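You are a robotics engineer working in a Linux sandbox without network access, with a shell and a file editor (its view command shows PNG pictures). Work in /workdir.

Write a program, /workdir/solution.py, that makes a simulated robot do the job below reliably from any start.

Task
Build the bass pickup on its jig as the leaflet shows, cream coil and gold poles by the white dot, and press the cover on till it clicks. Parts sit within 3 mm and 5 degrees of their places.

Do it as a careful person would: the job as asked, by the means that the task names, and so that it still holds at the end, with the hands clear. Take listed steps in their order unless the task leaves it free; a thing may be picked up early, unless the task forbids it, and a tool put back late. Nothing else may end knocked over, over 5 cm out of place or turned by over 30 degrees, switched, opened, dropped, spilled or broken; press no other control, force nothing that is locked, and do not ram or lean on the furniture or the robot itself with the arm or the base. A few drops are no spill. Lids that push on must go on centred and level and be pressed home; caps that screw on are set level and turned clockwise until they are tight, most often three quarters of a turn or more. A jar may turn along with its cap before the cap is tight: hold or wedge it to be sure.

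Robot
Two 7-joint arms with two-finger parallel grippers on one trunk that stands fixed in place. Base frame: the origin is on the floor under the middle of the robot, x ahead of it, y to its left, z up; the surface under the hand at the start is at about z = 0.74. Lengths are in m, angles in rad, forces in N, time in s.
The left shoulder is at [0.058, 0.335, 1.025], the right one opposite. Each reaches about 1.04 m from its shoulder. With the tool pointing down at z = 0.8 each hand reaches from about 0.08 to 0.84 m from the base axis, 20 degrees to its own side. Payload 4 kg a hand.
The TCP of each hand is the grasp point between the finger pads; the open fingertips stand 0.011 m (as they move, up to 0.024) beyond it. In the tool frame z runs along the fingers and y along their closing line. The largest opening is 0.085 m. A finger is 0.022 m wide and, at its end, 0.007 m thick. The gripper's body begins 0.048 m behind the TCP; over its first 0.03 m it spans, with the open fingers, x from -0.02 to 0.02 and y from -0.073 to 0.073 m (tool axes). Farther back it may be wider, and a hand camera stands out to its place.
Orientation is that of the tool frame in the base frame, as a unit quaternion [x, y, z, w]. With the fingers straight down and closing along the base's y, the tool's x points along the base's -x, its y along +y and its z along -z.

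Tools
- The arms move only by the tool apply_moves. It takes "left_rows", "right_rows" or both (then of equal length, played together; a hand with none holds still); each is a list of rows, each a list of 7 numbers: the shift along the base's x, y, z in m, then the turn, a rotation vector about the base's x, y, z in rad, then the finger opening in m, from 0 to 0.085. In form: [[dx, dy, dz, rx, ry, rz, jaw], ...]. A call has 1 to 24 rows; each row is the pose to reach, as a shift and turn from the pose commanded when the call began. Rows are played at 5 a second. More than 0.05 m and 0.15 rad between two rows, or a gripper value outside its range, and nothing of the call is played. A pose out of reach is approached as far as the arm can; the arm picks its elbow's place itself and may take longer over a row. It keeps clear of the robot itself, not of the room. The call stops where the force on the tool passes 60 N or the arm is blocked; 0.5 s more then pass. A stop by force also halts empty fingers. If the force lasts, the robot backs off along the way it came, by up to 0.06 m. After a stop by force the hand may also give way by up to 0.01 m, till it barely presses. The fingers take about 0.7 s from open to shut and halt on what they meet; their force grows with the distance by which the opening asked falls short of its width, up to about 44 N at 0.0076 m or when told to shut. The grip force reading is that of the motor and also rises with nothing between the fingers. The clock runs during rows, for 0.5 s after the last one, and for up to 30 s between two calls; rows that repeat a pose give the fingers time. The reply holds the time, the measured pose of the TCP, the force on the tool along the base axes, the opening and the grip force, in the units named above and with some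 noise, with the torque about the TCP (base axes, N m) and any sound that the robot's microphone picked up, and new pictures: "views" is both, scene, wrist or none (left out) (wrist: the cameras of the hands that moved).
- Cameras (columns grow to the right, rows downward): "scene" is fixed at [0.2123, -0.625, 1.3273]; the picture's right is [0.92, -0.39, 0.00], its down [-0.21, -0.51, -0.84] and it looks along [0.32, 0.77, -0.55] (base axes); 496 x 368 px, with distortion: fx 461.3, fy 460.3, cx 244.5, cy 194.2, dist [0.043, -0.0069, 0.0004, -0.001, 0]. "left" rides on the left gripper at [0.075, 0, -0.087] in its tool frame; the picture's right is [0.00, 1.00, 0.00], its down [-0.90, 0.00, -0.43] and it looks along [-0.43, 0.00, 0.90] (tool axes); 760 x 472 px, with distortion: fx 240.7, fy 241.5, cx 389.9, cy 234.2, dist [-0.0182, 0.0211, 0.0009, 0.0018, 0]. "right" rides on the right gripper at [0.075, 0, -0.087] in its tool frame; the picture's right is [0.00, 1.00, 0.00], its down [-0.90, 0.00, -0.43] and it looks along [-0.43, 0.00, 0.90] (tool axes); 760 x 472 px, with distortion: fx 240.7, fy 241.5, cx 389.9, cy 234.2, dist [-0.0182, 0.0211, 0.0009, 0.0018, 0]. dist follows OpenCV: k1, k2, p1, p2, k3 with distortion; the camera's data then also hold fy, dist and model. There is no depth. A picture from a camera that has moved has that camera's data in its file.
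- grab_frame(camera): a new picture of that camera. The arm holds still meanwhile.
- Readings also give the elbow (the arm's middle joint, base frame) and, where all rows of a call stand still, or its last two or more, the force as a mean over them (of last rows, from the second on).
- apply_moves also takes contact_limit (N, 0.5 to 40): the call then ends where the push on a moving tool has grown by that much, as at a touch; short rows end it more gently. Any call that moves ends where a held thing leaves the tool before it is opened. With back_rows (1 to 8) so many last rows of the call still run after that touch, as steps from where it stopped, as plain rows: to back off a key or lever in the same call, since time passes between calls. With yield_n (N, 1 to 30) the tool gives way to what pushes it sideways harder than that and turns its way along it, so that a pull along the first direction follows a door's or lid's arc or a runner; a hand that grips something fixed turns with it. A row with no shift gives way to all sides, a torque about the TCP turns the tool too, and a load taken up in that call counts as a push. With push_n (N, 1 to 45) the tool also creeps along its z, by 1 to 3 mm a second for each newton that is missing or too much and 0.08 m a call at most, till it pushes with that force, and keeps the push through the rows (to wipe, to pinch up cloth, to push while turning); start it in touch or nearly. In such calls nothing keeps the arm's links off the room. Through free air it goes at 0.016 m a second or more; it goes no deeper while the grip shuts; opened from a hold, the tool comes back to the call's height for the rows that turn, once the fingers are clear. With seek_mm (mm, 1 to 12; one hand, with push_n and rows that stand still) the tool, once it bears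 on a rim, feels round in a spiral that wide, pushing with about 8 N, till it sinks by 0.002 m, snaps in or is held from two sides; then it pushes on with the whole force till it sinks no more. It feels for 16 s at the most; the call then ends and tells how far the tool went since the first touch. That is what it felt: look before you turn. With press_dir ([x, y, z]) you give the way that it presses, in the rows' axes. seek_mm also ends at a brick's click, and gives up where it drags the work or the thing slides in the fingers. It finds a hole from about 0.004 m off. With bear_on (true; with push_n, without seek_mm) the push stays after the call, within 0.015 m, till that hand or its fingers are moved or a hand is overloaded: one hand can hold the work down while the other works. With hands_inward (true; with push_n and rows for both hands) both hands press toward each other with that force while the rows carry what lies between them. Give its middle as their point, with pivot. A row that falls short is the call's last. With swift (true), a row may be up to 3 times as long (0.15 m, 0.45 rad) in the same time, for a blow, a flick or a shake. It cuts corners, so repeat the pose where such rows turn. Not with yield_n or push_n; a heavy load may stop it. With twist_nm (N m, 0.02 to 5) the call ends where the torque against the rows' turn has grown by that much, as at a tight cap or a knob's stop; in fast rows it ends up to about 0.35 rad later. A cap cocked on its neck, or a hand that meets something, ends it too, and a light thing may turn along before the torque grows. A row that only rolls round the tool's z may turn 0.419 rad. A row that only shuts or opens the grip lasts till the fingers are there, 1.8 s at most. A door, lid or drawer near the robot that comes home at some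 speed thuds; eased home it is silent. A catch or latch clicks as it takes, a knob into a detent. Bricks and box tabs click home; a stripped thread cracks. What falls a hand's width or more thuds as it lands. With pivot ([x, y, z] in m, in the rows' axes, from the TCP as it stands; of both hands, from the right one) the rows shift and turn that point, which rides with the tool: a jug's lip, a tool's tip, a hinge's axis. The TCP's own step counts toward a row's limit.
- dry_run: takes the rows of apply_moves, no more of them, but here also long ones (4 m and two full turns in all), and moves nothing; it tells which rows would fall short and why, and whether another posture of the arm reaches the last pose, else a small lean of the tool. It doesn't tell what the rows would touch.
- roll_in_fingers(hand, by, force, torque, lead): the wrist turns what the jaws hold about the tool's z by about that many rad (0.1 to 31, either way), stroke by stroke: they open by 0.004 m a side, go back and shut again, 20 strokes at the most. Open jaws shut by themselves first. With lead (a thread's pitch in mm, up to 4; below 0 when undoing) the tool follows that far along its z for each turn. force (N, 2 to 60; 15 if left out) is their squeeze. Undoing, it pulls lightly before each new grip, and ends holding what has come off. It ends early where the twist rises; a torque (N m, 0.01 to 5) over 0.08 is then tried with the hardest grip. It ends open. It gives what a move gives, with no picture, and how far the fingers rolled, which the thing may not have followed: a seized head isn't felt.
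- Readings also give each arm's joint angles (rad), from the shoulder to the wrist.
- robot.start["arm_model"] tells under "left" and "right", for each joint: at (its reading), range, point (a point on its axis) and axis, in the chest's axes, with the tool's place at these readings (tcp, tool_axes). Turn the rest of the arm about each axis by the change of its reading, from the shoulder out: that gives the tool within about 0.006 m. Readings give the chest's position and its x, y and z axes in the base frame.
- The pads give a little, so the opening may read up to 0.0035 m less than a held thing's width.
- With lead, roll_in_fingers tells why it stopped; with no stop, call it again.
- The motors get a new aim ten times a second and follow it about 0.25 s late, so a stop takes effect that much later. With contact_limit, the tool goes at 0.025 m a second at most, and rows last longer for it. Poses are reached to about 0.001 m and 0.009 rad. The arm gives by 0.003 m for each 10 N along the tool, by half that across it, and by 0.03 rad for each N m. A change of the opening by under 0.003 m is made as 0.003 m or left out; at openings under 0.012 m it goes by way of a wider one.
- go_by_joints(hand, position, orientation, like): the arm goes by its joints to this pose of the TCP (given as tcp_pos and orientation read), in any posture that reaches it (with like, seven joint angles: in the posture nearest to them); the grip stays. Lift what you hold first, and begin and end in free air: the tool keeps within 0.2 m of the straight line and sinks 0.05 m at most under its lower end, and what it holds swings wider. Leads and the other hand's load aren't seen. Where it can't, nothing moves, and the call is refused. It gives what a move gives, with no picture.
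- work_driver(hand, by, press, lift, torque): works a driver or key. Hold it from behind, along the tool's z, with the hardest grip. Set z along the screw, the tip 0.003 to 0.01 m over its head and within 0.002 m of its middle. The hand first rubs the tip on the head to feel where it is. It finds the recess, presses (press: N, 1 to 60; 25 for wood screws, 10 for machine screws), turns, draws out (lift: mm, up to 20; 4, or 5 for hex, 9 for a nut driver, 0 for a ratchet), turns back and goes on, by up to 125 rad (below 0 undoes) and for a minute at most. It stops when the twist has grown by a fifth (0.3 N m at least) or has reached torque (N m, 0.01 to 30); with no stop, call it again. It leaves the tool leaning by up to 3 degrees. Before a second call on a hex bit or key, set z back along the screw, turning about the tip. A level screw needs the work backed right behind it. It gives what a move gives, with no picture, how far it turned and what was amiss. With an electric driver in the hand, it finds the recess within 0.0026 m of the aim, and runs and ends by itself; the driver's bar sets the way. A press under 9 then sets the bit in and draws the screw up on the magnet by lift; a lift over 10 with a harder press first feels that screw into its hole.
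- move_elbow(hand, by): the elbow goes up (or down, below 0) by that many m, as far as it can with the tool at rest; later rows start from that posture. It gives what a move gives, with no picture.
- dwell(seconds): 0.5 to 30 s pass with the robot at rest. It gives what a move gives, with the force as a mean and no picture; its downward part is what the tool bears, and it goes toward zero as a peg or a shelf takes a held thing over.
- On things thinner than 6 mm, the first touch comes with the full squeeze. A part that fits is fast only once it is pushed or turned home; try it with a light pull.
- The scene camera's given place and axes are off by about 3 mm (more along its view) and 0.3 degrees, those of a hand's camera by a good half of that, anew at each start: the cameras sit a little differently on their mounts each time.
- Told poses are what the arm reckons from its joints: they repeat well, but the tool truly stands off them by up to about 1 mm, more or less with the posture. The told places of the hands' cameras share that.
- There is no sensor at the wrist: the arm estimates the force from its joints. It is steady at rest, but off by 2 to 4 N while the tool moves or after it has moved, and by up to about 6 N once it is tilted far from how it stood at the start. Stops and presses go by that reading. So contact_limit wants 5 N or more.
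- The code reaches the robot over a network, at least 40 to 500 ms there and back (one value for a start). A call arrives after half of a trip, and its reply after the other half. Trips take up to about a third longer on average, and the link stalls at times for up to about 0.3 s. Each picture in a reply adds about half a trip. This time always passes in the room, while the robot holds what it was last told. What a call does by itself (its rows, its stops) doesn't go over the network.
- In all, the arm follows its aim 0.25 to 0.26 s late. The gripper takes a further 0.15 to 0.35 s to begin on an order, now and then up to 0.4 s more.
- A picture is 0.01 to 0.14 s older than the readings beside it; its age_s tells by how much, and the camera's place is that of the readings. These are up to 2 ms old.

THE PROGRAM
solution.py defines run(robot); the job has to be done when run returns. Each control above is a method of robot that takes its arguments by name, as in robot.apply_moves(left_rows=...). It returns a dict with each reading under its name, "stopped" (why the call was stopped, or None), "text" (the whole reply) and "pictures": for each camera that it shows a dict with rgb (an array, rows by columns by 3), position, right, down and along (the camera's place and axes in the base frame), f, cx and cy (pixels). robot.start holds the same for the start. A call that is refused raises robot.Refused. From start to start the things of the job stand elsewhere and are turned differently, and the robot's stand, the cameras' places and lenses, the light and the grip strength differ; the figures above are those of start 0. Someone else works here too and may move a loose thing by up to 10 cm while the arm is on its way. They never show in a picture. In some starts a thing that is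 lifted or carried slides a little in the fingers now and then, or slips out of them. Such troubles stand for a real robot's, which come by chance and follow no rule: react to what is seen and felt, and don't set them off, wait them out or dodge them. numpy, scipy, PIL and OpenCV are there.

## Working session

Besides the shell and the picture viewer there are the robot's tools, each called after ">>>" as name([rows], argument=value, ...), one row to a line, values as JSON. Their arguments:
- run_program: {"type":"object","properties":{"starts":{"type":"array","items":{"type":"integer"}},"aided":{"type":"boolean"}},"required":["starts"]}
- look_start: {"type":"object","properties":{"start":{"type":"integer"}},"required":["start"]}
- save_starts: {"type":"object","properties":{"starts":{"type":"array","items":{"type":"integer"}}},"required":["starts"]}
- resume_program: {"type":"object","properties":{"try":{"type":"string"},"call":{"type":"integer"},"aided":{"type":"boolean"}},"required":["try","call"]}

Start 0 reads:
time: 0.0
left_tcp_pos: [0.4839, 0.2483, 1.0652]
left_orientation: [0.0, 1.0, 0.0, 0.0]
left_ft_force: [0.0, 0.0, 0.0]
left_ft_torque: [0.0, 0.0, 0.0]
left_width: 0.0851
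left_gripper_force: 0.1
left_joint angles: [-0.358, 0.401, -0.822, 1.426, 0.293, 1.438, 2.677]
left_elbow: [0.2069, 0.393, 1.4139]
right_tcp_pos: [0.449, -0.1013, 1.0732]
right_orientation: [0.0, 1.0, 0.0, 0.0]
right_ft_force: [0.0, -0.1, 0.0]
right_ft_torque: [0.02, 0.01, -0.01]
right_width: 0.0851
right_gripper_force: 0.0
right_joint angles: [0.216, 0.377, -0.473, 1.346, 0.169, 1.457, 2.463]
right_elbow: [0.21, -0.303, 1.417]
chest position: [0.0001, -0.0001, 1.0247]
chest axes: [[1.0, 0.0, 0.0], [0.0, 1.0, 0.0], [0.0, 0.0, 1.0]]
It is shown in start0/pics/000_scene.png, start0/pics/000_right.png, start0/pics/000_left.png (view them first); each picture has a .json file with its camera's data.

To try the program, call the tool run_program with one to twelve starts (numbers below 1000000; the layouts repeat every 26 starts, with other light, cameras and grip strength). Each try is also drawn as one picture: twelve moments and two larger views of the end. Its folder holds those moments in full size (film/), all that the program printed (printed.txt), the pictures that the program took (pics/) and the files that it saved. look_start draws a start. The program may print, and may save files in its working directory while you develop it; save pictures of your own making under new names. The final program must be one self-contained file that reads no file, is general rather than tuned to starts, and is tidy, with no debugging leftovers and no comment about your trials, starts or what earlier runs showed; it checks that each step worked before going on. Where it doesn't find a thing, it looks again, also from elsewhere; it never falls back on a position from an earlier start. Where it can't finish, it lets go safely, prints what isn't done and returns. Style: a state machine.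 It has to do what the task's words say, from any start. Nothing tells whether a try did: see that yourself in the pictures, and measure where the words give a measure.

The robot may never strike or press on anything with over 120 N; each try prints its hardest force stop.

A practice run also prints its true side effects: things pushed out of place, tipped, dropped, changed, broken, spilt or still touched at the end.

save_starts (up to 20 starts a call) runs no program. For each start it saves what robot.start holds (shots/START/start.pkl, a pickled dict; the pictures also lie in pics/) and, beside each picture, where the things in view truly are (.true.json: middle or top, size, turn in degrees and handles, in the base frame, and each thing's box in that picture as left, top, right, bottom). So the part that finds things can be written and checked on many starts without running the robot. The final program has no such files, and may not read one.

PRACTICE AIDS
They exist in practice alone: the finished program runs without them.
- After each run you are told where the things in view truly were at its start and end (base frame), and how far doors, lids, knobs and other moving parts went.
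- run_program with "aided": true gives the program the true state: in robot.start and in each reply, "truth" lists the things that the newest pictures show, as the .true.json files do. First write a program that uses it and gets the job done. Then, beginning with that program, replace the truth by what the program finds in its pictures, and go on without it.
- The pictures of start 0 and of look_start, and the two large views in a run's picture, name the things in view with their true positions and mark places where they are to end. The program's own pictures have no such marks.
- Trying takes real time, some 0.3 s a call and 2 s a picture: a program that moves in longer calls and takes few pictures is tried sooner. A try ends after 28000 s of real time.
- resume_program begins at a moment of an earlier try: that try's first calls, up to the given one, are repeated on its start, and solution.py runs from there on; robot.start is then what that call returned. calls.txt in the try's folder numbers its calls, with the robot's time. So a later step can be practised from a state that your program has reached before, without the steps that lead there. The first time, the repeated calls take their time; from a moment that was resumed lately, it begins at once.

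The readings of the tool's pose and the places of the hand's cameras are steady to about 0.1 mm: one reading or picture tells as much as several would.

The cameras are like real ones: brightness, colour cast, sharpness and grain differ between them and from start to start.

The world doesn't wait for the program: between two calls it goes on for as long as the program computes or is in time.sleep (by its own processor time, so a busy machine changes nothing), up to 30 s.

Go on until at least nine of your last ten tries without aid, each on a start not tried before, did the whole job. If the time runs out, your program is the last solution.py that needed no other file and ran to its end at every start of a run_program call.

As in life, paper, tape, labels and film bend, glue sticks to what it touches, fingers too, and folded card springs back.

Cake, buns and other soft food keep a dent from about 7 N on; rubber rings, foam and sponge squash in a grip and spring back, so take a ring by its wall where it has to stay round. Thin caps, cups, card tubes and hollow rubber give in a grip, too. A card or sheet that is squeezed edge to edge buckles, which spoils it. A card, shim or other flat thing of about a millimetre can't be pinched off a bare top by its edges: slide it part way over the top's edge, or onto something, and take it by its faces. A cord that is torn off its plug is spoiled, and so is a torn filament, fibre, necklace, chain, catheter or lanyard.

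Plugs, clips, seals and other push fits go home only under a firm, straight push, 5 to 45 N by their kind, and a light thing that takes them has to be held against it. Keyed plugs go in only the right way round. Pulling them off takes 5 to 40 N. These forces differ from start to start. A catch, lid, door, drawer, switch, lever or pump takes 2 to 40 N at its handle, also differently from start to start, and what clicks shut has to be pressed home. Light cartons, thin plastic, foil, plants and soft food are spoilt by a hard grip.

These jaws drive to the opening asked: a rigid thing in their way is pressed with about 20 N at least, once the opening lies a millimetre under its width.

```bash
cd /workdir; ls -laR . | head -50; cat start0/pics/*.json
```

```text
.:
total 16
drwxr-xr-x  4 agent agent 4096 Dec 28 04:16 .
drwxr-xr-x 22 root  root  4096 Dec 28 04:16 ..
drwxr-xr-x  2 agent agent 4096 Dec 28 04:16 pics
drwxr-xr-x  3 agent agent 4096 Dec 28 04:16 start0

./pics:
total 8
drwxr-xr-x 2 agent agent 4096 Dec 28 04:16 .
drwxr-xr-x 4 agent agent 4096 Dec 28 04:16 ..

./start0:
total 12
drwxr-xr-x 3 agent agent 4096 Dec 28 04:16 .
drwxr-xr-x 4 agent agent 4096 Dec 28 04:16 ..
drwxr-xr-x 2 agent agent 4096 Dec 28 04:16 pics

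./start0/pics:
total 1148
drwxr-xr-x 2 agent agent   4096 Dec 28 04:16 .
drwxr-xr-x 3 agent agent   4096 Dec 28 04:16 ..
-rw-r--r-- 1 agent agent    273 Jan  1  1970 000_left.json
-rw-r--r-- 1 agent agent 418865 Jan  1  1970 000_left.png
-rw-r--r-- 1 agent agent    275 Jan  1  1970 000_right.json
-rw-r--r-- 1 agent agent 433143 Jan  1  1970 000_right.png
-rw-r--r-- 1 agent agent    274 Jan  1  1970 000_scene.json
-rw-r--r-- 1 agent agent 297866 Jan  1  1970 000_scene.png
{"position": [0.4093, 0.248, 1.1526], "right": [-0.0011, 1.0, -0.0015], "down": [0.9023, 0.0016, 0.4311], "along": [0.4311, -0.0008, -0.9023], "f": 240.7, "cx": 389.9, "cy": 234.2, "fy": 241.5, "dist": [-0.0182, 0.0211, 0.0009, 0.0018, 0], "model": "radial", "age_s": 0.04}{"position": [0.3732, -0.1014, 1.161], "right": [-0.0011, 1.0, -0.0013], "down": [0.9028, 0.0016, 0.4301], "along": [0.4301, -0.0006, -0.9028], "f": 240.7, "cx": 389.9, "cy": 234.2, "fy": 241.5, "dist": [-0.0182, 0.0211, 0.0009, 0.0018, 0], "model": "radial", "age_s": 0.048}{"position": [0.2123, -0.625, 1.3273], "right": [0.9225, -0.3861, 0.0], "down": [-0.2116, -0.5055, -0.8365], "along": [0.3229, 0.7716, -0.548], "f": 461.3, "cx": 244.5, "cy": 194.2, "fy": 460.3, "dist": [0.043, -0.0069, 0.0004, -0.001, 0], "model": "radial", "age_s": 0.046}
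```

View /workdir/start0/pics/000_scene.png

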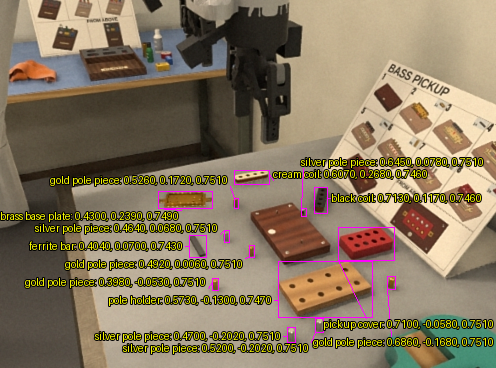

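View /workdir/start0/pics/000_right.png

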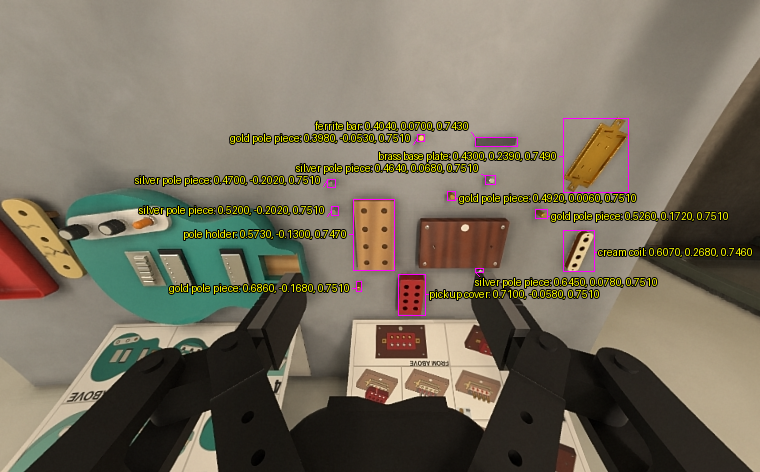

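View /workdir/start0/pics/000_left.png

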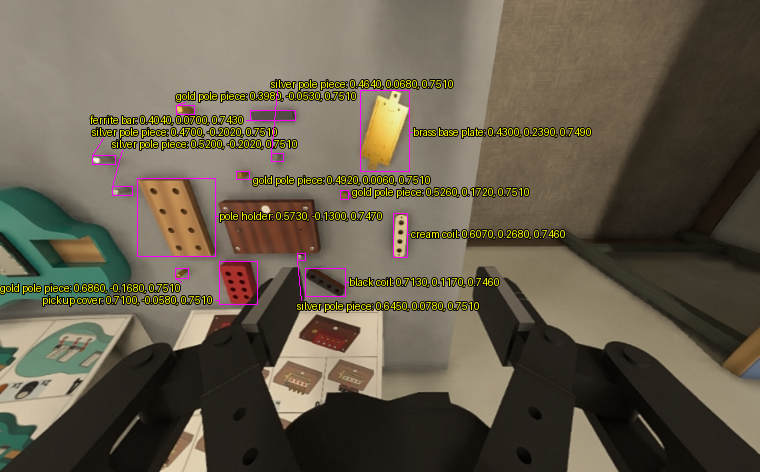

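>>> save_starts(starts=[0,1,2,3,4,5,6,7,8,9,10,11,12])

```text
shots/0: start.pkl, pics/000_scene.true.json, pics/000_right.true.json, pics/000_left.true.json
shots/1: start.pkl, pics/000_scene.true.json, pics/000_right.true.json, pics/000_left.true.json
shots/2: start.pkl, pics/000_scene.true.json, pics/000_right.true.json, pics/000_left.true.json
shots/3: start.pkl, pics/000_scene.true.json, pics/000_right.true.json, pics/000_left.true.json
shots/4: start.pkl, pics/000_scene.true.json, pics/000_right.true.json, pics/000_left.true.json
shots/5: start.pkl, pics/000_scene.true.json, pics/000_right.true.json, pics/000_left.true.json
shots/6: start.pkl, pics/000_scene.true.json, pics/000_right.true.json, pics/000_left.true.json
shots/7: start.pkl, pics/000_scene.true.json, pics/000_right.true.json, pics/000_left.true.json
shots/8: start.pkl, pics/000_scene.true.json, pics/000_right.true.json, pics/000_left.true.json
shots/9: start.pkl, pics/000_scene.true.json, pics/000_right.true.json, pics/000_left.true.json
shots/10: start.pkl, pics/000_scene.true.json, pics/000_right.true.json, pics/000_left.true.json
shots/11: start.pkl, pics/000_scene.true.json, pics/000_right.true.json, pics/000_left.true.json
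shots/12: start.pkl, pics/000_scene.true.json, pics/000_right.true.json, pics/000_left.true.json
```

>>> look_start(start=1)

```text
time: 0.0
left_tcp_pos: [0.42, 0.1871, 1.0841]
left_orientation: [0.0, 1.0, 0.0, 0.0]
left_ft_force: [0.0, 0.1, 0.0]
left_ft_torque: [-0.01, 0.0, 0.0]
left_width: 0.0853
left_gripper_force: 0.1
left_joint angles: [-0.15, 0.243, -0.677, 1.515, 0.152, 1.438, 2.608]
left_elbow: [0.1549, 0.351, 1.4341]
right_tcp_pos: [0.526, -0.1342, 0.9903]
right_orientation: [-0.001, 1.0, 0.001, 0.0]
right_ft_force: [-0.1, -0.1, 0.0]
right_ft_torque: [0.01, -0.01, 0.03]
right_width: 0.0853
right_gripper_force: 0.0
right_joint angles: [0.0, 0.607, -0.698, 1.342, 0.386, 1.328, 2.442]
right_elbow: [0.297, -0.3371, 1.373]
chest position: [-0.0002, 0.0, 1.0249]
chest axes: [[1.0, 0.0004, 0.0], [-0.0004, 1.0, 0.0], [0.0, 0.0, 1.0]]
pictures: runs/002_start1/pics/000_scene.png, runs/002_start1/pics/000_right.png, runs/002_start1/pics/000_left.png
```

```bash
cd /workdir; ls -R shots/0; cat shots/0/pics/000_right.true.json; echo; cat shots/0/pics/000_scene.true.json; python3 -c "
import pickle
d=pickle.load(open('shots/0/start.pkl','rb'))
for k,v in d.items():
    if k=='pictures':
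        for c,p in v.items(): print(c,{a:(b if a!='rgb' else b.shape) for a,b in p.items()})
    else: print(k,v)
"; nproc; free -g; python3 --version; pip list 2>/dev/null
```

```text
shots/0:
pics
start.pkl

shots/0/pics:
000_left.json
000_left.png
000_left.true.json
000_right.json
000_right.png
000_right.true.json
000_scene.json
000_scene.png
000_scene.true.json
{"time_s": 0.0, "things": [{"name": "brass base plate", "centre": [0.43, 0.239, 0.749], "size": [0.12, 0.05, 0.018], "yaw": 160.0, "tilt": 0, "foot_top_z": [0.74, 0.757], "box": [563, 118, 628, 192]}, {"name": "ferrite bar", "centre": [0.404, 0.07, 0.743], "size": [0.064, 0.012, 0.006], "yaw": 92.0, "tilt": 0, "foot_top_z": [0.74, 0.746], "box": [475, 137, 517, 146]}, {"name": "cream coil", "centre": [0.607, 0.268, 0.746], "size": [0.086, 0.022, 0.013], "yaw": 177.0, "tilt": 0, "foot_top_z": [0.74, 0.753], "box": [563, 230, 594, 271]}, {"name": "black coil", "centre": [0.713, 0.117, 0.746], "size": [0.086, 0.022, 0.013], "yaw": 52.0, "tilt": 0, "foot_top_z": [0.74, 0.753]}, {"name": "gold pole piece", "centre": [0.686, -0.168, 0.751], "size": [0.01, 0.01, 0.022], "yaw": -69.0, "tilt": 0, "foot_top_z": [0.74, 0.762], "box": [356, 281, 361, 291]}, {"name": "gold pole piece", "centre": [0.398, -0.053, 0.751], "size": [0.01, 0.01, 0.022], "yaw": 13.0, "tilt": 0, "foot_top_z": [0.74, 0.762], "box": [417, 134, 424, 141]}, {"name": "gold pole piece", "centre": [0.526, 0.172, 0.751], "size": [0.01, 0.01, 0.022], "yaw": -147.0, "tilt": 0, "foot_top_z": [0.74, 0.762], "box": [535, 209, 547, 218]}, {"name": "gold pole piece", "centre": [0.492, 0.006, 0.751], "size": [0.01, 0.01, 0.022], "yaw": -131.0, "tilt": 0, "foot_top_z": [0.74, 0.762], "box": [447, 191, 455, 200]}, {"name": "silver pole piece", "centre": [0.645, 0.078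, 0.751], "size": [0.01, 0.01, 0.022], "yaw": -160.0, "tilt": 0, "foot_top_z": [0.74, 0.762], "box": [475, 268, 483, 272]}, {"name": "silver pole piece", "centre": [0.52, -0.202, 0.751], "size": [0.01, 0.01, 0.022], "yaw": -104.0, "tilt": 0, "foot_top_z": [0.74, 0.762], "box": [331, 206, 338, 215]}, {"name": "silver pole piece", "centre": [0.47, -0.202, 0.751], "size": [0.01, 0.01, 0.022], "yaw": 155.0, "tilt": 0, "foot_top_z": [0.74, 0.762], "box": [327, 179, 335, 187]}, {"name": "silver pole piece", "centre": [0.464, 0.068, 0.751], "size": [0.01, 0.01, 0.022], "yaw": 156.0, "tilt": 0, "foot_top_z": [0.74, 0.762], "box": [485, 175, 495, 184]}, {"name": "pickup cover", "centre": [0.71, -0.058, 0.751], "size": [0.092, 0.05, 0.021], "yaw": 178.0, "tilt": 0, "foot_top_z": [0.74, 0.761], "box": [398, 274, 425, 315]}, {"name": "pole holder", "centre": [0.573, -0.13, 0.747], "size": [0.144, 0.072, 0.015], "yaw": 0.0, "tilt": 0, "foot_top_z": [0.74, 0.755], "box": [353, 199, 394, 270]}]}
{"time_s": 0.0, "things": [{"name": "brass base plate", "centre": [0.43, 0.239, 0.749], "size": [0.12, 0.05, 0.018], "yaw": 160.0, "tilt": 0, "foot_top_z": [0.74, 0.757], "box": [158, 191, 212, 208]}, {"name": "ferrite bar", "centre": [0.404, 0.07, 0.743], "size": [0.064, 0.012, 0.006], "yaw": 92.0, "tilt": 0, "foot_top_z": [0.74, 0.746], "box": [189, 235, 206, 257]}, {"name": "cream coil", "centre": [0.607, 0.268, 0.746], "size": [0.086, 0.022, 0.013], "yaw": 177.0, "tilt": 0, "foot_top_z": [0.74, 0.753], "box": [234, 170, 269, 184]}, {"name": "black coil", "centre": [0.713, 0.117, 0.746], "size": [0.086, 0.022, 0.013], "yaw": 52.0, "tilt": 0, "foot_top_z": [0.74, 0.753], "box": [314, 187, 327, 213]}, {"name": "gold pole piece", "centre": [0.686, -0.168, 0.751], "size": [0.01, 0.01, 0.022], "yaw":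 -69.0, "tilt": 0, "foot_top_z": [0.74, 0.762], "box": [387, 276, 395, 289]}, {"name": "gold pole piece", "centre": [0.398, -0.053, 0.751], "size": [0.01, 0.01, 0.022], "yaw": 13.0, "tilt": 0, "foot_top_z": [0.74, 0.762], "box": [212, 278, 218, 290]}, {"name": "gold pole piece", "centre": [0.526, 0.172, 0.751], "size": [0.01, 0.01, 0.022], "yaw": -147.0, "tilt": 0, "foot_top_z": [0.74, 0.762], "box": [234, 198, 238, 208]}, {"name": "gold pole piece", "centre": [0.492, 0.006, 0.751], "size": [0.01, 0.01, 0.022], "yaw": -131.0, "tilt": 0, "foot_top_z": [0.74, 0.762], "box": [249, 245, 254, 257]}, {"name": "silver pole piece", "centre": [0.645, 0.078, 0.751], "size": [0.01, 0.01, 0.022], "yaw": -160.0, "tilt": 0, "foot_top_z": [0.74, 0.762], "box": [301, 208, 306, 216]}, {"name": "silver pole piece", "centre": [0.52, -0.202, 0.751], "size": [0.01, 0.01, 0.022], "yaw": -104.0, "tilt": 0, "foot_top_z": [0.74, 0.762], "box": [315, 318, 323, 332]}, {"name": "silver pole piece", "centre": [0.47, -0.202, 0.751], "size": [0.01, 0.01, 0.022], "yaw": 155.0, "tilt": 0, "foot_top_z": [0.74, 0.762], "box": [287, 327, 295, 342]}, {"name": "silver pole piece", "centre": [0.464, 0.068, 0.751], "size": [0.01, 0.01, 0.022], "yaw": 156.0, "tilt": 0, "foot_top_z": [0.74, 0.762], "box": [224, 230, 229, 242]}, {"name": "pickup cover", "centre": [0.71, -0.058, 0.751], "size": [0.092, 0.05, 0.021], "yaw": 178.0, "tilt": 0, "foot_top_z": [0.74, 0.761], "box": [338, 227, 394, 260]}, {"name": "pole holder", "centre": [0.573, -0.13, 0.747], "size": [0.144, 0.072, 0.015], "yaw": 0.0, "tilt": 0, "foot_top_z": [0.74, 0.755], "box": [278, 261, 372, 317]}]}stopped None
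text time: 0.0
left_tcp_pos: [0.4839, 0.2483, 1.0652]
left_orientation: [0.0, 1.0, 0.0, 0.0]
left_ft_force: [0.0, 0.0, 0.0]
left_ft_torque: [0.0, 0.0, 0.0]
left_width: 0.0851
left_gripper_force: 0.1
left_joint angles: [-0.358, 0.401, -0.822, 1.426, 0.293, 1.438, 2.677]
left_elbow: [0.2069, 0.393, 1.4139]
right_tcp_pos: [0.449, -0.1013, 1.0732]
right_orientation: [0.0, 1.0, 0.0, 0.0]
right_ft_force: [0.0, -0.1, 0.0]
right_ft_torque: [0.02, 0.01, -0.01]
right_width: 0.0851
right_gripper_force: 0.0
right_joint angles: [0.216, 0.377, -0.473, 1.346, 0.169, 1.457, 2.463]
right_elbow: [0.21, -0.303, 1.417]
chest position: [0.0001, -0.0001, 1.0247]
chest axes: [[1.0, 0.0, 0.0], [0.0, 1.0, 0.0], [0.0, 0.0, 1.0]]
time 0.0
left_tcp_pos [0.4839, 0.2483, 1.0652]
left_orientation [0.0, 1.0, 0.0, 0.0]
left_ft_force [0.0, 0.0, 0.0]
left_ft_torque [0.0, 0.0, 0.0]
left_width 0.0851
left_gripper_force 0.1
left_joint angles [-0.358, 0.401, -0.822, 1.426, 0.293, 1.438, 2.677]
left_elbow [0.2069, 0.393, 1.4139]
right_tcp_pos [0.449, -0.1013, 1.0732]
right_orientation [0.0, 1.0, 0.0, 0.0]
right_ft_force [0.0, -0.1, 0.0]
right_ft_torque [0.02, 0.01, -0.01]
right_width 0.0851
right_gripper_force 0.0
right_joint angles [0.216, 0.377, -0.473, 1.346, 0.169, 1.457, 2.463]
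right_elbow [0.21, -0.303, 1.417]
chest position [0.0001, -0.0001, 1.0247]
chest axes [[1.0, 0.0, 0.0], [0.0, 1.0, 0.0], [0.0, 0.0, 1.0]]
scene {'position': array([ 0.2123, -0.625 ,  1.3273]), 'right': array([ 0.9225, -0.3861,  0.    ]), 'down': array([-0.2116, -0.5055, -0.8365]), 'along': array([ 0.3229,  0.7716, -0.548 ]), 'f': 461.3, 'cx': 244.5, 'cy': 194.2, 'fy': 460.3, 'dist': array([ 0.043 , -0.0069,  0.0004, -0.001 ,  0.    ]), 'model': 'radial', 'age_s': 0.046, 'rgb': (368, 496, 3)}
right {'position': array([ 0.3732, -0.1014,  1.161 ]), 'right': array([-0.0011,  1.    , -0.0013]), 'down': array([0.9028, 0.0016, 0.4301]), 'along': array([ 4.301e-01, -6.000e-04, -9.028e-01]), 'f': 240.7, 'cx': 389.9, 'cy': 234.2, 'fy': 241.5, 'dist': array([-0.0182,  0.0211,  0.0009,  0.0018,  0.    ]), 'model': 'radial', 'age_s': 0.048, 'rgb': (472, 760, 3)}
left {'position': array([0.4093, 0.248 , 1.1526]), 'right': array([-0.0011,  1.    , -0.0015]), 'down': array([0.9023, 0.0016, 0.4311]), 'along': array([ 4.311e-01, -8.000e-04, -9.023e-01]), 'f': 240.7, 'cx': 389.9, 'cy': 234.2, 'fy': 241.5, 'dist': array([-0.0182,  0.0211,  0.0009,  0.0018,  0.    ]), 'model': 'radial', 'age_s': 0.04, 'rgb': (472, 760, 3)}
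arm_model {'left': {'at': [-0.35727, 0.4016, -0.82205, 1.42646, 0.29356, 1.43902, 2.67786], 'range': [[-3.05433, 3.05433], [-2.19911, 2.19911], [-3.05433, 3.05433], [0.03491, 2.53073], [-3.05433, 3.05433], [-2.04204, 2.04204], [-3.05433, 3.05433]], 'point': [[0.06, 0.33, -0.1284], [0.0581, 0.335, 0.0], [0.1329, 0.3698, 0.1936], [0.2074, 0.393, 0.3891], [0.3898, 0.2951, 0.3637], [0.4837, 0.2481, 0.3498], [0.4838, 0.248, 0.1823]], 'axis': [[0.0, 0.0, -1.0], [-0.3497, 0.9368, 0.0], [0.3661, 0.1367, 0.9205], [0.3937, 0.8735, -0.2863], [0.8871, -0.4427, -0.1309], [0.4466, 0.8947, 0.0006], [0.0008, 0.0003, -1.0]], 'slides': [False, False, False, False, False, False, False], 'tcp': [0.4839, 0.248, 0.0403], 'tool_axes': [[-1.0, -0.0007, -0.0008], [-0.0007, 1.0, 0.0003], [0.0008, 0.0003, -1.0]]}, 'right': {'at': [0.2166, 0.37734, -0.47368, 1.34617, 0.1693, 1.4577, 2.46196], 'range': [[-3.05433, 3.05433], [-2.19911, 2.19911], [-3.05433, 3.05433], [0.03491, 2.53073], [-3.05433, 3.05433], [-2.04204, 2.04204], [-3.05433, 3.05433]], 'point': [[0.06, -0.33, -0.1284], [0.0612, -0.3352, 0.0], [0.1382, -0.3248, 0.1956], [0.2101, -0.3032, 0.3922], [0.3672, -0.1679, 0.3698], [0.4489, -0.1015, 0.3579], [0.4487, -0.1013, 0.1904]], 'axis': [[0.0, 0.0, 1.0], [-0.2149, 0.9766, 0.0], [-0.3598, -0.0792, -0.9297], [-0.6054, 0.778, 0.168], [-0.7723, -0.6253, 0.1126], [-0.6292, 0.7772, 0.0006], [0.0003, -0.0006, 1.0]], 'slides': [False, False, False, False, False, False, False], 'tcp': [0.4487, -0.1012, 0.0484], 'tool_axes': [[-1.0, -0.0008, 0.0003], [-0.0008, 1.0, 0.0006], [-0.0003, 0.0006, -1.0]]}}
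2
               total        used        free      shared  buff/cache   available
Mem:               3           0           3           0           0           3
Swap:              0           0           0
Python 3.13.15
```

View /workdir/runs/002_start1/pics/000_scene.png

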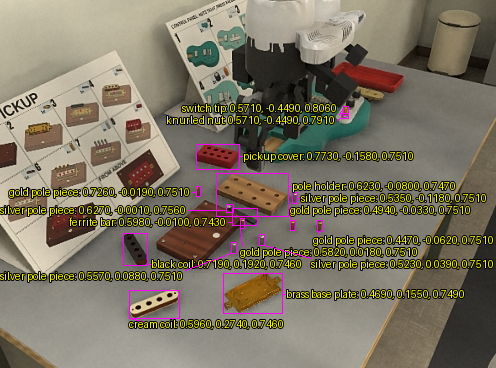

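>>> save_starts(starts=[13,14,15,16,17,18,19,20,21,22,23,24,25])

```text
shots/13: start.pkl, pics/000_scene.true.json, pics/000_right.true.json, pics/000_left.true.json
shots/14: start.pkl, pics/000_scene.true.json, pics/000_right.true.json, pics/000_left.true.json
shots/15: start.pkl, pics/000_scene.true.json, pics/000_right.true.json, pics/000_left.true.json
shots/16: start.pkl, pics/000_scene.true.json, pics/000_right.true.json, pics/000_left.true.json
shots/17: start.pkl, pics/000_scene.true.json, pics/000_right.true.json, pics/000_left.true.json
shots/18: start.pkl, pics/000_scene.true.json, pics/000_right.true.json, pics/000_left.true.json
shots/19: start.pkl, pics/000_scene.true.json, pics/000_right.true.json, pics/000_left.true.json
shots/20: start.pkl, pics/000_scene.true.json, pics/000_right.true.json, pics/000_left.true.json
shots/21: start.pkl, pics/000_scene.true.json, pics/000_right.true.json, pics/000_left.true.json
shots/22: start.pkl, pics/000_scene.true.json, pics/000_right.true.json, pics/000_left.true.json
shots/23: start.pkl, pics/000_scene.true.json, pics/000_right.true.json, pics/000_left.true.json
shots/24: start.pkl, pics/000_scene.true.json, pics/000_right.true.json, pics/000_left.true.json
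shots/25: start.pkl, pics/000_scene.true.json, pics/000_right.true.json, pics/000_left.true.json
```

```bash
cd /workdir; python3 -c "
import numpy, scipy, cv2, PIL
print(numpy.__version__, scipy.__version__, cv2.__version__, PIL.__version__)
"; python3 -c "import matplotlib; print(matplotlib.__version__)"; python3 -c "import torch"; python3 -c "import sklearn"; python3 -c "import numba"; which gcc g++ cc
cat > /workdir/lst.py <<'E'
import json,sys,pickle
for s in range(26):
    T={}
    for c in ['scene','left','right']:
        for t in json.load(open(f'shots/{s}/pics/000_{c}.true.json'))['things']:
            T[(t['name'],tuple(t['centre']))]=t
    d=pickle.load(open(f'shots/{s}/start.pkl','rb'))
    print('==',s,d['left_tcp_pos'],d['right_tcp_pos'],d['pictures']['scene']['position'])
    for k in sorted(T):
        t=T[k]; print('   ',t['name'],t['centre'],t['size'],t['yaw'],t['tilt'],t['foot_top_z'])
E
python3 lst.py > lst.txt; head -120 lst.txt
```

```text
2.3.5 1.16.1 4.12.0 12.3.0
== 0 [0.4839, 0.2483, 1.0652] [0.449, -0.1013, 1.0732] [ 0.2123 -0.625   1.3273]
    black coil [0.713, 0.117, 0.746] [0.086, 0.022, 0.013] 52.0 0 [0.74, 0.753]
    brass base plate [0.43, 0.239, 0.749] [0.12, 0.05, 0.018] 160.0 0 [0.74, 0.757]
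    cream coil [0.607, 0.268, 0.746] [0.086, 0.022, 0.013] 177.0 0 [0.74, 0.753]
    ferrite bar [0.404, 0.07, 0.743] [0.064, 0.012, 0.006] 92.0 0 [0.74, 0.746]
    gold pole piece [0.398, -0.053, 0.751] [0.01, 0.01, 0.022] 13.0 0 [0.74, 0.762]
    gold pole piece [0.492, 0.006, 0.751] [0.01, 0.01, 0.022] -131.0 0 [0.74, 0.762]
    gold pole piece [0.526, 0.172, 0.751] [0.01, 0.01, 0.022] -147.0 0 [0.74, 0.762]
    gold pole piece [0.686, -0.168, 0.751] [0.01, 0.01, 0.022] -69.0 0 [0.74, 0.762]
    pickup cover [0.71, -0.058, 0.751] [0.092, 0.05, 0.021] 178.0 0 [0.74, 0.761]
    pole holder [0.573, -0.13, 0.747] [0.144, 0.072, 0.015] 0.0 0 [0.74, 0.755]
    silver pole piece [0.464, 0.068, 0.751] [0.01, 0.01, 0.022] 156.0 0 [0.74, 0.762]
    silver pole piece [0.47, -0.202, 0.751] [0.01, 0.01, 0.022] 155.0 0 [0.74, 0.762]
    silver pole piece [0.52, -0.202, 0.751] [0.01, 0.01, 0.022] -104.0 0 [0.74, 0.762]
    silver pole piece [0.645, 0.078, 0.751] [0.01, 0.01, 0.022] -160.0 0 [0.74, 0.762]
== 1 [0.42, 0.1871, 1.0841] [0.526, -0.1342, 0.9903] [0.1462 0.6719 1.4302]
    black coil [0.719, 0.192, 0.746] [0.086, 0.022, 0.013] 154.0 0 [0.74, 0.753]
    brass base plate [0.469, 0.155, 0.749] [0.12, 0.05, 0.018] -113.0 0 [0.74, 0.757]
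    cream coil [0.596, 0.274, 0.746] [0.086, 0.022, 0.013] -118.0 0 [0.74, 0.753]
    ferrite bar [0.598, -0.01, 0.743] [0.064, 0.012, 0.006] -6.0 0 [0.74, 0.746]
    gold pole piece [0.447, -0.062, 0.751] [0.01, 0.01, 0.022] 63.0 0 [0.74, 0.762]
    gold pole piece [0.494, -0.033, 0.751] [0.01, 0.01, 0.022] 32.0 0 [0.74, 0.762]
    gold pole piece [0.582, 0.018, 0.751] [0.01, 0.01, 0.022] 68.0 0 [0.74, 0.762]
    gold pole piece [0.726, -0.019, 0.751] [0.01, 0.01, 0.022] 32.0 0 [0.74, 0.762]
    knurled nut [0.571, -0.449, 0.791] [0.017, 0.017, 0.006] -90.0 0 [0.788, 0.794]
    pickup cover [0.773, -0.158, 0.751] [0.092, 0.05, 0.021] 10.0 0 [0.74, 0.761]
    pole holder [0.623, -0.08, 0.747] [0.144, 0.072, 0.015] 0.0 0 [0.74, 0.755]
    silver pole piece [0.523, 0.039, 0.751] [0.01, 0.01, 0.022] 100.0 0 [0.74, 0.762]
    silver pole piece [0.535, -0.118, 0.751] [0.01, 0.01, 0.022] -66.0 0 [0.74, 0.762]
    silver pole piece [0.557, 0.088, 0.751] [0.01, 0.01, 0.022] -9.0 0 [0.74, 0.762]
    silver pole piece [0.627, -0.001, 0.756] [0.01, 0.01, 0.022] 74.0 15 [0.744, 0.768]
    switch tip [0.571, -0.449, 0.806] [0.012, 0.012, 0.021] -90.0 0 [0.796, 0.817]
== 2 [0.4911, 0.2324, 1.0438] [0.4396, -0.1358, 1.0876] [ 0.2946 -0.5589  1.4883]
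    black coil [0.58, 0.206, 0.746] [0.086, 0.022, 0.013] 46.0 0 [0.74, 0.753]
    brass base plate [0.431, -0.004, 0.749] [0.12, 0.05, 0.018] -111.0 0 [0.74, 0.757]
    cream coil [0.475, 0.253, 0.746] [0.086, 0.022, 0.013] 105.0 0 [0.74, 0.753]
    ferrite bar [0.691, 0.12, 0.743] [0.064, 0.012, 0.006] -171.0 0 [0.74, 0.746]
    gold pole piece [0.342, -0.216, 0.751] [0.01, 0.01, 0.022] -17.0 0 [0.74, 0.762]
    gold pole piece [0.506, 0.081, 0.751] [0.01, 0.01, 0.022] 54.0 0 [0.74, 0.762]
    gold pole piece [0.744, 0.079, 0.751] [0.01, 0.01, 0.022] 14.0 0 [0.74, 0.762]
    gold pole piece [0.75, 0.115, 0.751] [0.01, 0.01, 0.022] 45.0 0 [0.74, 0.762]
    pickup cover [0.713, -0.044, 0.751] [0.092, 0.05, 0.021] -137.0 0 [0.74, 0.761]
    pole holder [0.573, -0.18, 0.747] [0.144, 0.072, 0.015] 0.0 0 [0.74, 0.755]
    silver pole piece [0.455, 0.166, 0.751] [0.01, 0.01, 0.022] 97.0 0 [0.74, 0.762]
    silver pole piece [0.562, 0.139, 0.751] [0.01, 0.01, 0.022] -156.0 0 [0.74, 0.762]
    silver pole piece [0.596, 0.108, 0.751] [0.01, 0.01, 0.022] -35.0 0 [0.74, 0.762]
    silver pole piece [0.727, -0.183, 0.751] [0.01, 0.01, 0.022] -2.0 0 [0.74, 0.762]
== 3 [0.5028, 0.2049, 0.9867] [0.4846, -0.2453, 1.0615] [0.3493 0.7    1.4551]
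    black coil [0.737, 0.134, 0.746] [0.086, 0.022, 0.013] 146.0 0 [0.74, 0.753]
    brass base plate [0.532, 0.206, 0.749] [0.12, 0.05, 0.018] 38.0 0 [0.74, 0.757]
    cream coil [0.704, 0.241, 0.746] [0.086, 0.022, 0.013] -75.0 0 [0.74, 0.753]
    ferrite bar [0.642, 0.272, 0.743] [0.064, 0.012, 0.006] -64.0 0 [0.74, 0.746]
    gold pole piece [0.375, -0.05, 0.751] [0.01, 0.01, 0.022] 8.0 0 [0.74, 0.762]
    gold pole piece [0.548, 0.092, 0.751] [0.01, 0.01, 0.022] -12.0 0 [0.74, 0.762]
    gold pole piece [0.701, -0.051, 0.751] [0.01, 0.01, 0.022] 127.0 0 [0.74, 0.762]
    gold pole piece [0.734, 0.061, 0.751] [0.01, 0.01, 0.022] -92.0 0 [0.74, 0.762]
    knurled nut [0.571, -0.499, 0.791] [0.017, 0.017, 0.006] -90.0 0 [0.788, 0.794]
    pickup cover [0.754, -0.038, 0.751] [0.092, 0.05, 0.021] -89.0 0 [0.74, 0.761]
    pole holder [0.623, -0.13, 0.747] [0.144, 0.072, 0.015] 0.0 0 [0.74, 0.755]
    silver pole piece [0.462, 0.041, 0.751] [0.01, 0.01, 0.022] -179.0 0 [0.74, 0.762]
    silver pole piece [0.537, -0.194, 0.751] [0.01, 0.01, 0.022] -15.0 0 [0.74, 0.762]
    silver pole piece [0.581, 0.101, 0.751] [0.01, 0.01, 0.022] -24.0 0 [0.74, 0.762]
    silver pole piece [0.709, -0.229, 0.751] [0.01, 0.01, 0.022] -50.0 0 [0.74, 0.762]
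    switch tip [0.571, -0.499, 0.806] [0.012, 0.012, 0.021] -90.0 0 [0.796, 0.817]
== 4 [0.5075, 0.1938, 1.0417] [0.5101, -0.2692, 0.9877] [0.3301 0.6372 1.4447]
    black coil [0.804, 0.218, 0.746] [0.086, 0.022, 0.013] 96.0 0 [0.74, 0.753]
    brass base plate [0.496, -0.06, 0.749] [0.12, 0.05, 0.018] 121.0 0 [0.74, 0.757]
    cream coil [0.74, 0.147, 0.746] [0.086, 0.022, 0.013] -119.0 0 [0.74, 0.753]
    ferrite bar [0.481, 0.087, 0.743] [0.064, 0.012, 0.006] -112.0 0 [0.74, 0.746]
    gold pole piece [0.409, -0.125, 0.751] [0.01, 0.01, 0.022] -169.0 0 [0.74, 0.762]
    gold pole piece [0.72, -0.03, 0.751] [0.01, 0.01, 0.022] 139.0 0 [0.74, 0.762]
    gold pole piece [0.724, 0.012, 0.751] [0.01, 0.01, 0.022] 176.0 0 [0.74, 0.762]
    gold pole piece [0.745, -0.105, 0.751] [0.01, 0.01, 0.022] 65.0 0 [0.74, 0.762]
    knurled nut [0.571, -0.55, 0.791] [0.017, 0.017, 0.006] -90.0 0 [0.788, 0.794]
    pickup cover [0.763, -0.186, 0.751] [0.092, 0.05, 0.021] 44.0 0 [0.74, 0.761]
    pole holder [0.623, -0.18, 0.747] [0.144, 0.072, 0.015] 0.0 0 [0.74, 0.755]
    silver pole piece [0.467, -0.157, 0.751] [0.01, 0.01, 0.022] 27.0 0 [0.74, 0.762]
    silver pole piece [0.574, 0.1, 0.751] [0.01, 0.01, 0.022] 28.0 0 [0.74, 0.762]
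    silver pole piece [0.627, -0.102, 0.751] [0.01, 0.01, 0.022] -23.0 0 [0.74, 0.762]
    silver pole piece [0.774, -0.022, 0.751] [0.01, 0.01, 0.022] 171.0 0 [0.74, 0.762]
    switch tip [0.571, -0.55, 0.806] [0.012, 0.012, 0.021] -90.0 0 [0.796, 0.817]
== 5 [0.5005, 0.2115, 1.0446] [0.4084, -0.2103, 1.0879] [ 0.3574 -0.6894  1.4575]
    black coil [0.712, 0.238, 0.746] [0.086, 0.022, 0.013] -22.0 0 [0.74, 0.753]
    brass base plate [0.511, 0.125, 0.749] [0.12, 0.05, 0.018] 102.0 0 [0.74, 0.757]
    cream coil [0.621, 0.154, 0.746] [0.086, 0.022, 0.013] -65.0 0 [0.74, 0.753]
    ferrite bar [0.756, 0.089, 0.743] [0.064, 0.012, 0.006] 58.0 0 [0.74, 0.746]
    gold pole piece [0.558, 0.015, 0.751] [0.01, 0.01, 0.022] -21.0 0 [0.74, 0.762]
    gold pole piece [0.581, -0.139, 0.751] [0.01, 0.01, 0.022] 117.0 0 [0.74, 0.762]
    gold pole piece [0.692, -0.169, 0.751] [0.01, 0.01, 0.022] 123.0 0 [0.74, 0.762]
    gold pole piece [0.78, -0.011, 0.751] [0.01, 0.01, 0.022] -19.0 0 [0.74, 0.762]
    pickup cover [0.749, -0.132, 0.751] [0.092, 0.05, 0.021] -84.0 0 [0.74, 0.761]
    pole holder [0.623, -0.23, 0.747] [0.144, 0.072, 0.015] 0.0 0 [0.74, 0.755]
    silver pole piece [0.479, -0.11, 0.751] [0.01, 0.01, 0.022] 74.0 0 [0.74, 0.762]
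    silver pole piece [0.541, -0.022, 0.751] [0.01, 0.01, 0.022] 146.0 0 [0.74, 0.762]
    silver pole piece [0.663, -0.169, 0.751] [0.01, 0.01, 0.022] -32.0 0 [0.74, 0.762]
    silver pole piece [0.694, 0.059, 0.751] [0.01, 0.01, 0.022] 11.0 0 [0.74, 0.762]
== 6 [0.43, 0.1617, 1.0666] [0.4941, -0.2265, 1.0658] [0.2919 0.5387 1.5005]
    black coil [0.657, 0.199, 0.746] [0.086, 0.022, 0.013] 95.0 0 [0.74, 0.753]
    brass base plate [0.472, 0.225, 0.749] [0.12, 0.05, 0.018] 152.0 0 [0.74, 0.757]
    cream coil [0.6, 0.231, 0.746] [0.086, 0.022, 0.013] -94.0 0 [0.74, 0.753]
    ferrite bar [0.398, 0.089, 0.743] [0.064, 0.012, 0.006] 103.0 0 [0.74, 0.746]
    gold pole piece [0.495, 0.101, 0.751] [0.01, 0.01, 0.022] 43.0 0 [0.74, 0.762]
    gold pole piece [0.5, 0.053, 0.751] [0.01, 0.01, 0.022] 154.0 0 [0.74, 0.762]
    gold pole piece [0.728, -0.165, 0.751] [0.01, 0.01, 0.022] 156.0 0 [0.74, 0.762]
    gold pole piece [0.733, 0.053, 0.751] [0.01, 0.01, 0.022] 99.0 0 [0.74, 0.762]
    knurled nut [0.521, -0.5, 0.791] [0.017, 0.017, 0.006] -90.0 0 [0.788, 0.794]
    pickup cover [0.713, -0.066, 0.751] [0.092, 0.05, 0.021] 82.0 0 [0.74, 0.761]
    pole holder [0.573, -0.13, 0.747] [0.144, 0.072, 0.015] 0.0 0 [0.74, 0.755]
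    silver pole piece [0.446, 0.013, 0.751] [0.01, 0.01, 0.022] 105.0 0 [0.74, 0.762]
    silver pole piece [0.457, -0.109, 0.751] [0.01, 0.01, 0.022] -59.0 0 [0.74, 0.762]
    silver pole piece [0.573, 0.147, 0.751] [0.01, 0.01, 0.022] -69.0 0 [0.74, 0.762]
    silver pole piece [0.612, -0.244, 0.751] [0.01, 0.01, 0.022] -160.0 0 [0.74, 0.762]
    switch tip [0.521, -0.5, 0.806] [0.012, 0.012, 0.021] -90.0 0 [0.796, 0.817]
== 7 [0.451, 0.0909, 1.0373] [0.4855, -0.2451, 0.9989] [ 0.3006 -0.7816  1.3936]
    black coil [0.714, 0.137, 0.746] [0.086, 0.022, 0.013] -97.0 0 [0.74, 0.753]
    brass base plate [0.578, 0.08, 0.749] [0.12, 0.05, 0.018] 88.0 0 [0.74, 0.757]
    cream coil [0.653, 0.052, 0.746] [0.086, 0.022, 0.013] -83.0 0 [0.74, 0.753]
    ferrite bar [0.697, -0.085, 0.743] [0.064, 0.012, 0.006] 3.0 0 [0.74, 0.746]
    gold pole piece [0.445, -0.25, 0.751] [0.01, 0.01, 0.022] -37.0 0 [0.74, 0.762]
    gold pole piece [0.561, -0.388, 0.751] [0.01, 0.01, 0.022] 2.0 0 [0.74, 0.762]Traceback (most recent call last):
  File "<string>", line 1, in <module>
    import matplotlib; print(matplotlib.__version__)
    ^^^^^^^^^^^^^^^^^
ModuleNotFoundError: No module named 'matplotlib'
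Traceback (most recent call last):
  File "<string>", line 1, in <module>
    import torch
ModuleNotFoundError: No module named 'torch'
Traceback (most recent call last):
  File "<string>", line 1, in <module>
    import sklearn
ModuleNotFoundError: No module named 'sklearn'
Traceback (most recent call last):
  File "<string>", line 1, in <module>
    import numba
ModuleNotFoundError: No module named 'numba'
which: no gcc in (/usr/local/sbin:/usr/local/bin:/usr/sbin:/usr/bin:/sbin:/bin)
which: no g++ in (/usr/local/sbin:/usr/local/bin:/usr/sbin:/usr/bin:/sbin:/bin)
which: no cc in (/usr/local/sbin:/usr/local/bin:/usr/sbin:/usr/bin:/sbin:/bin)
```

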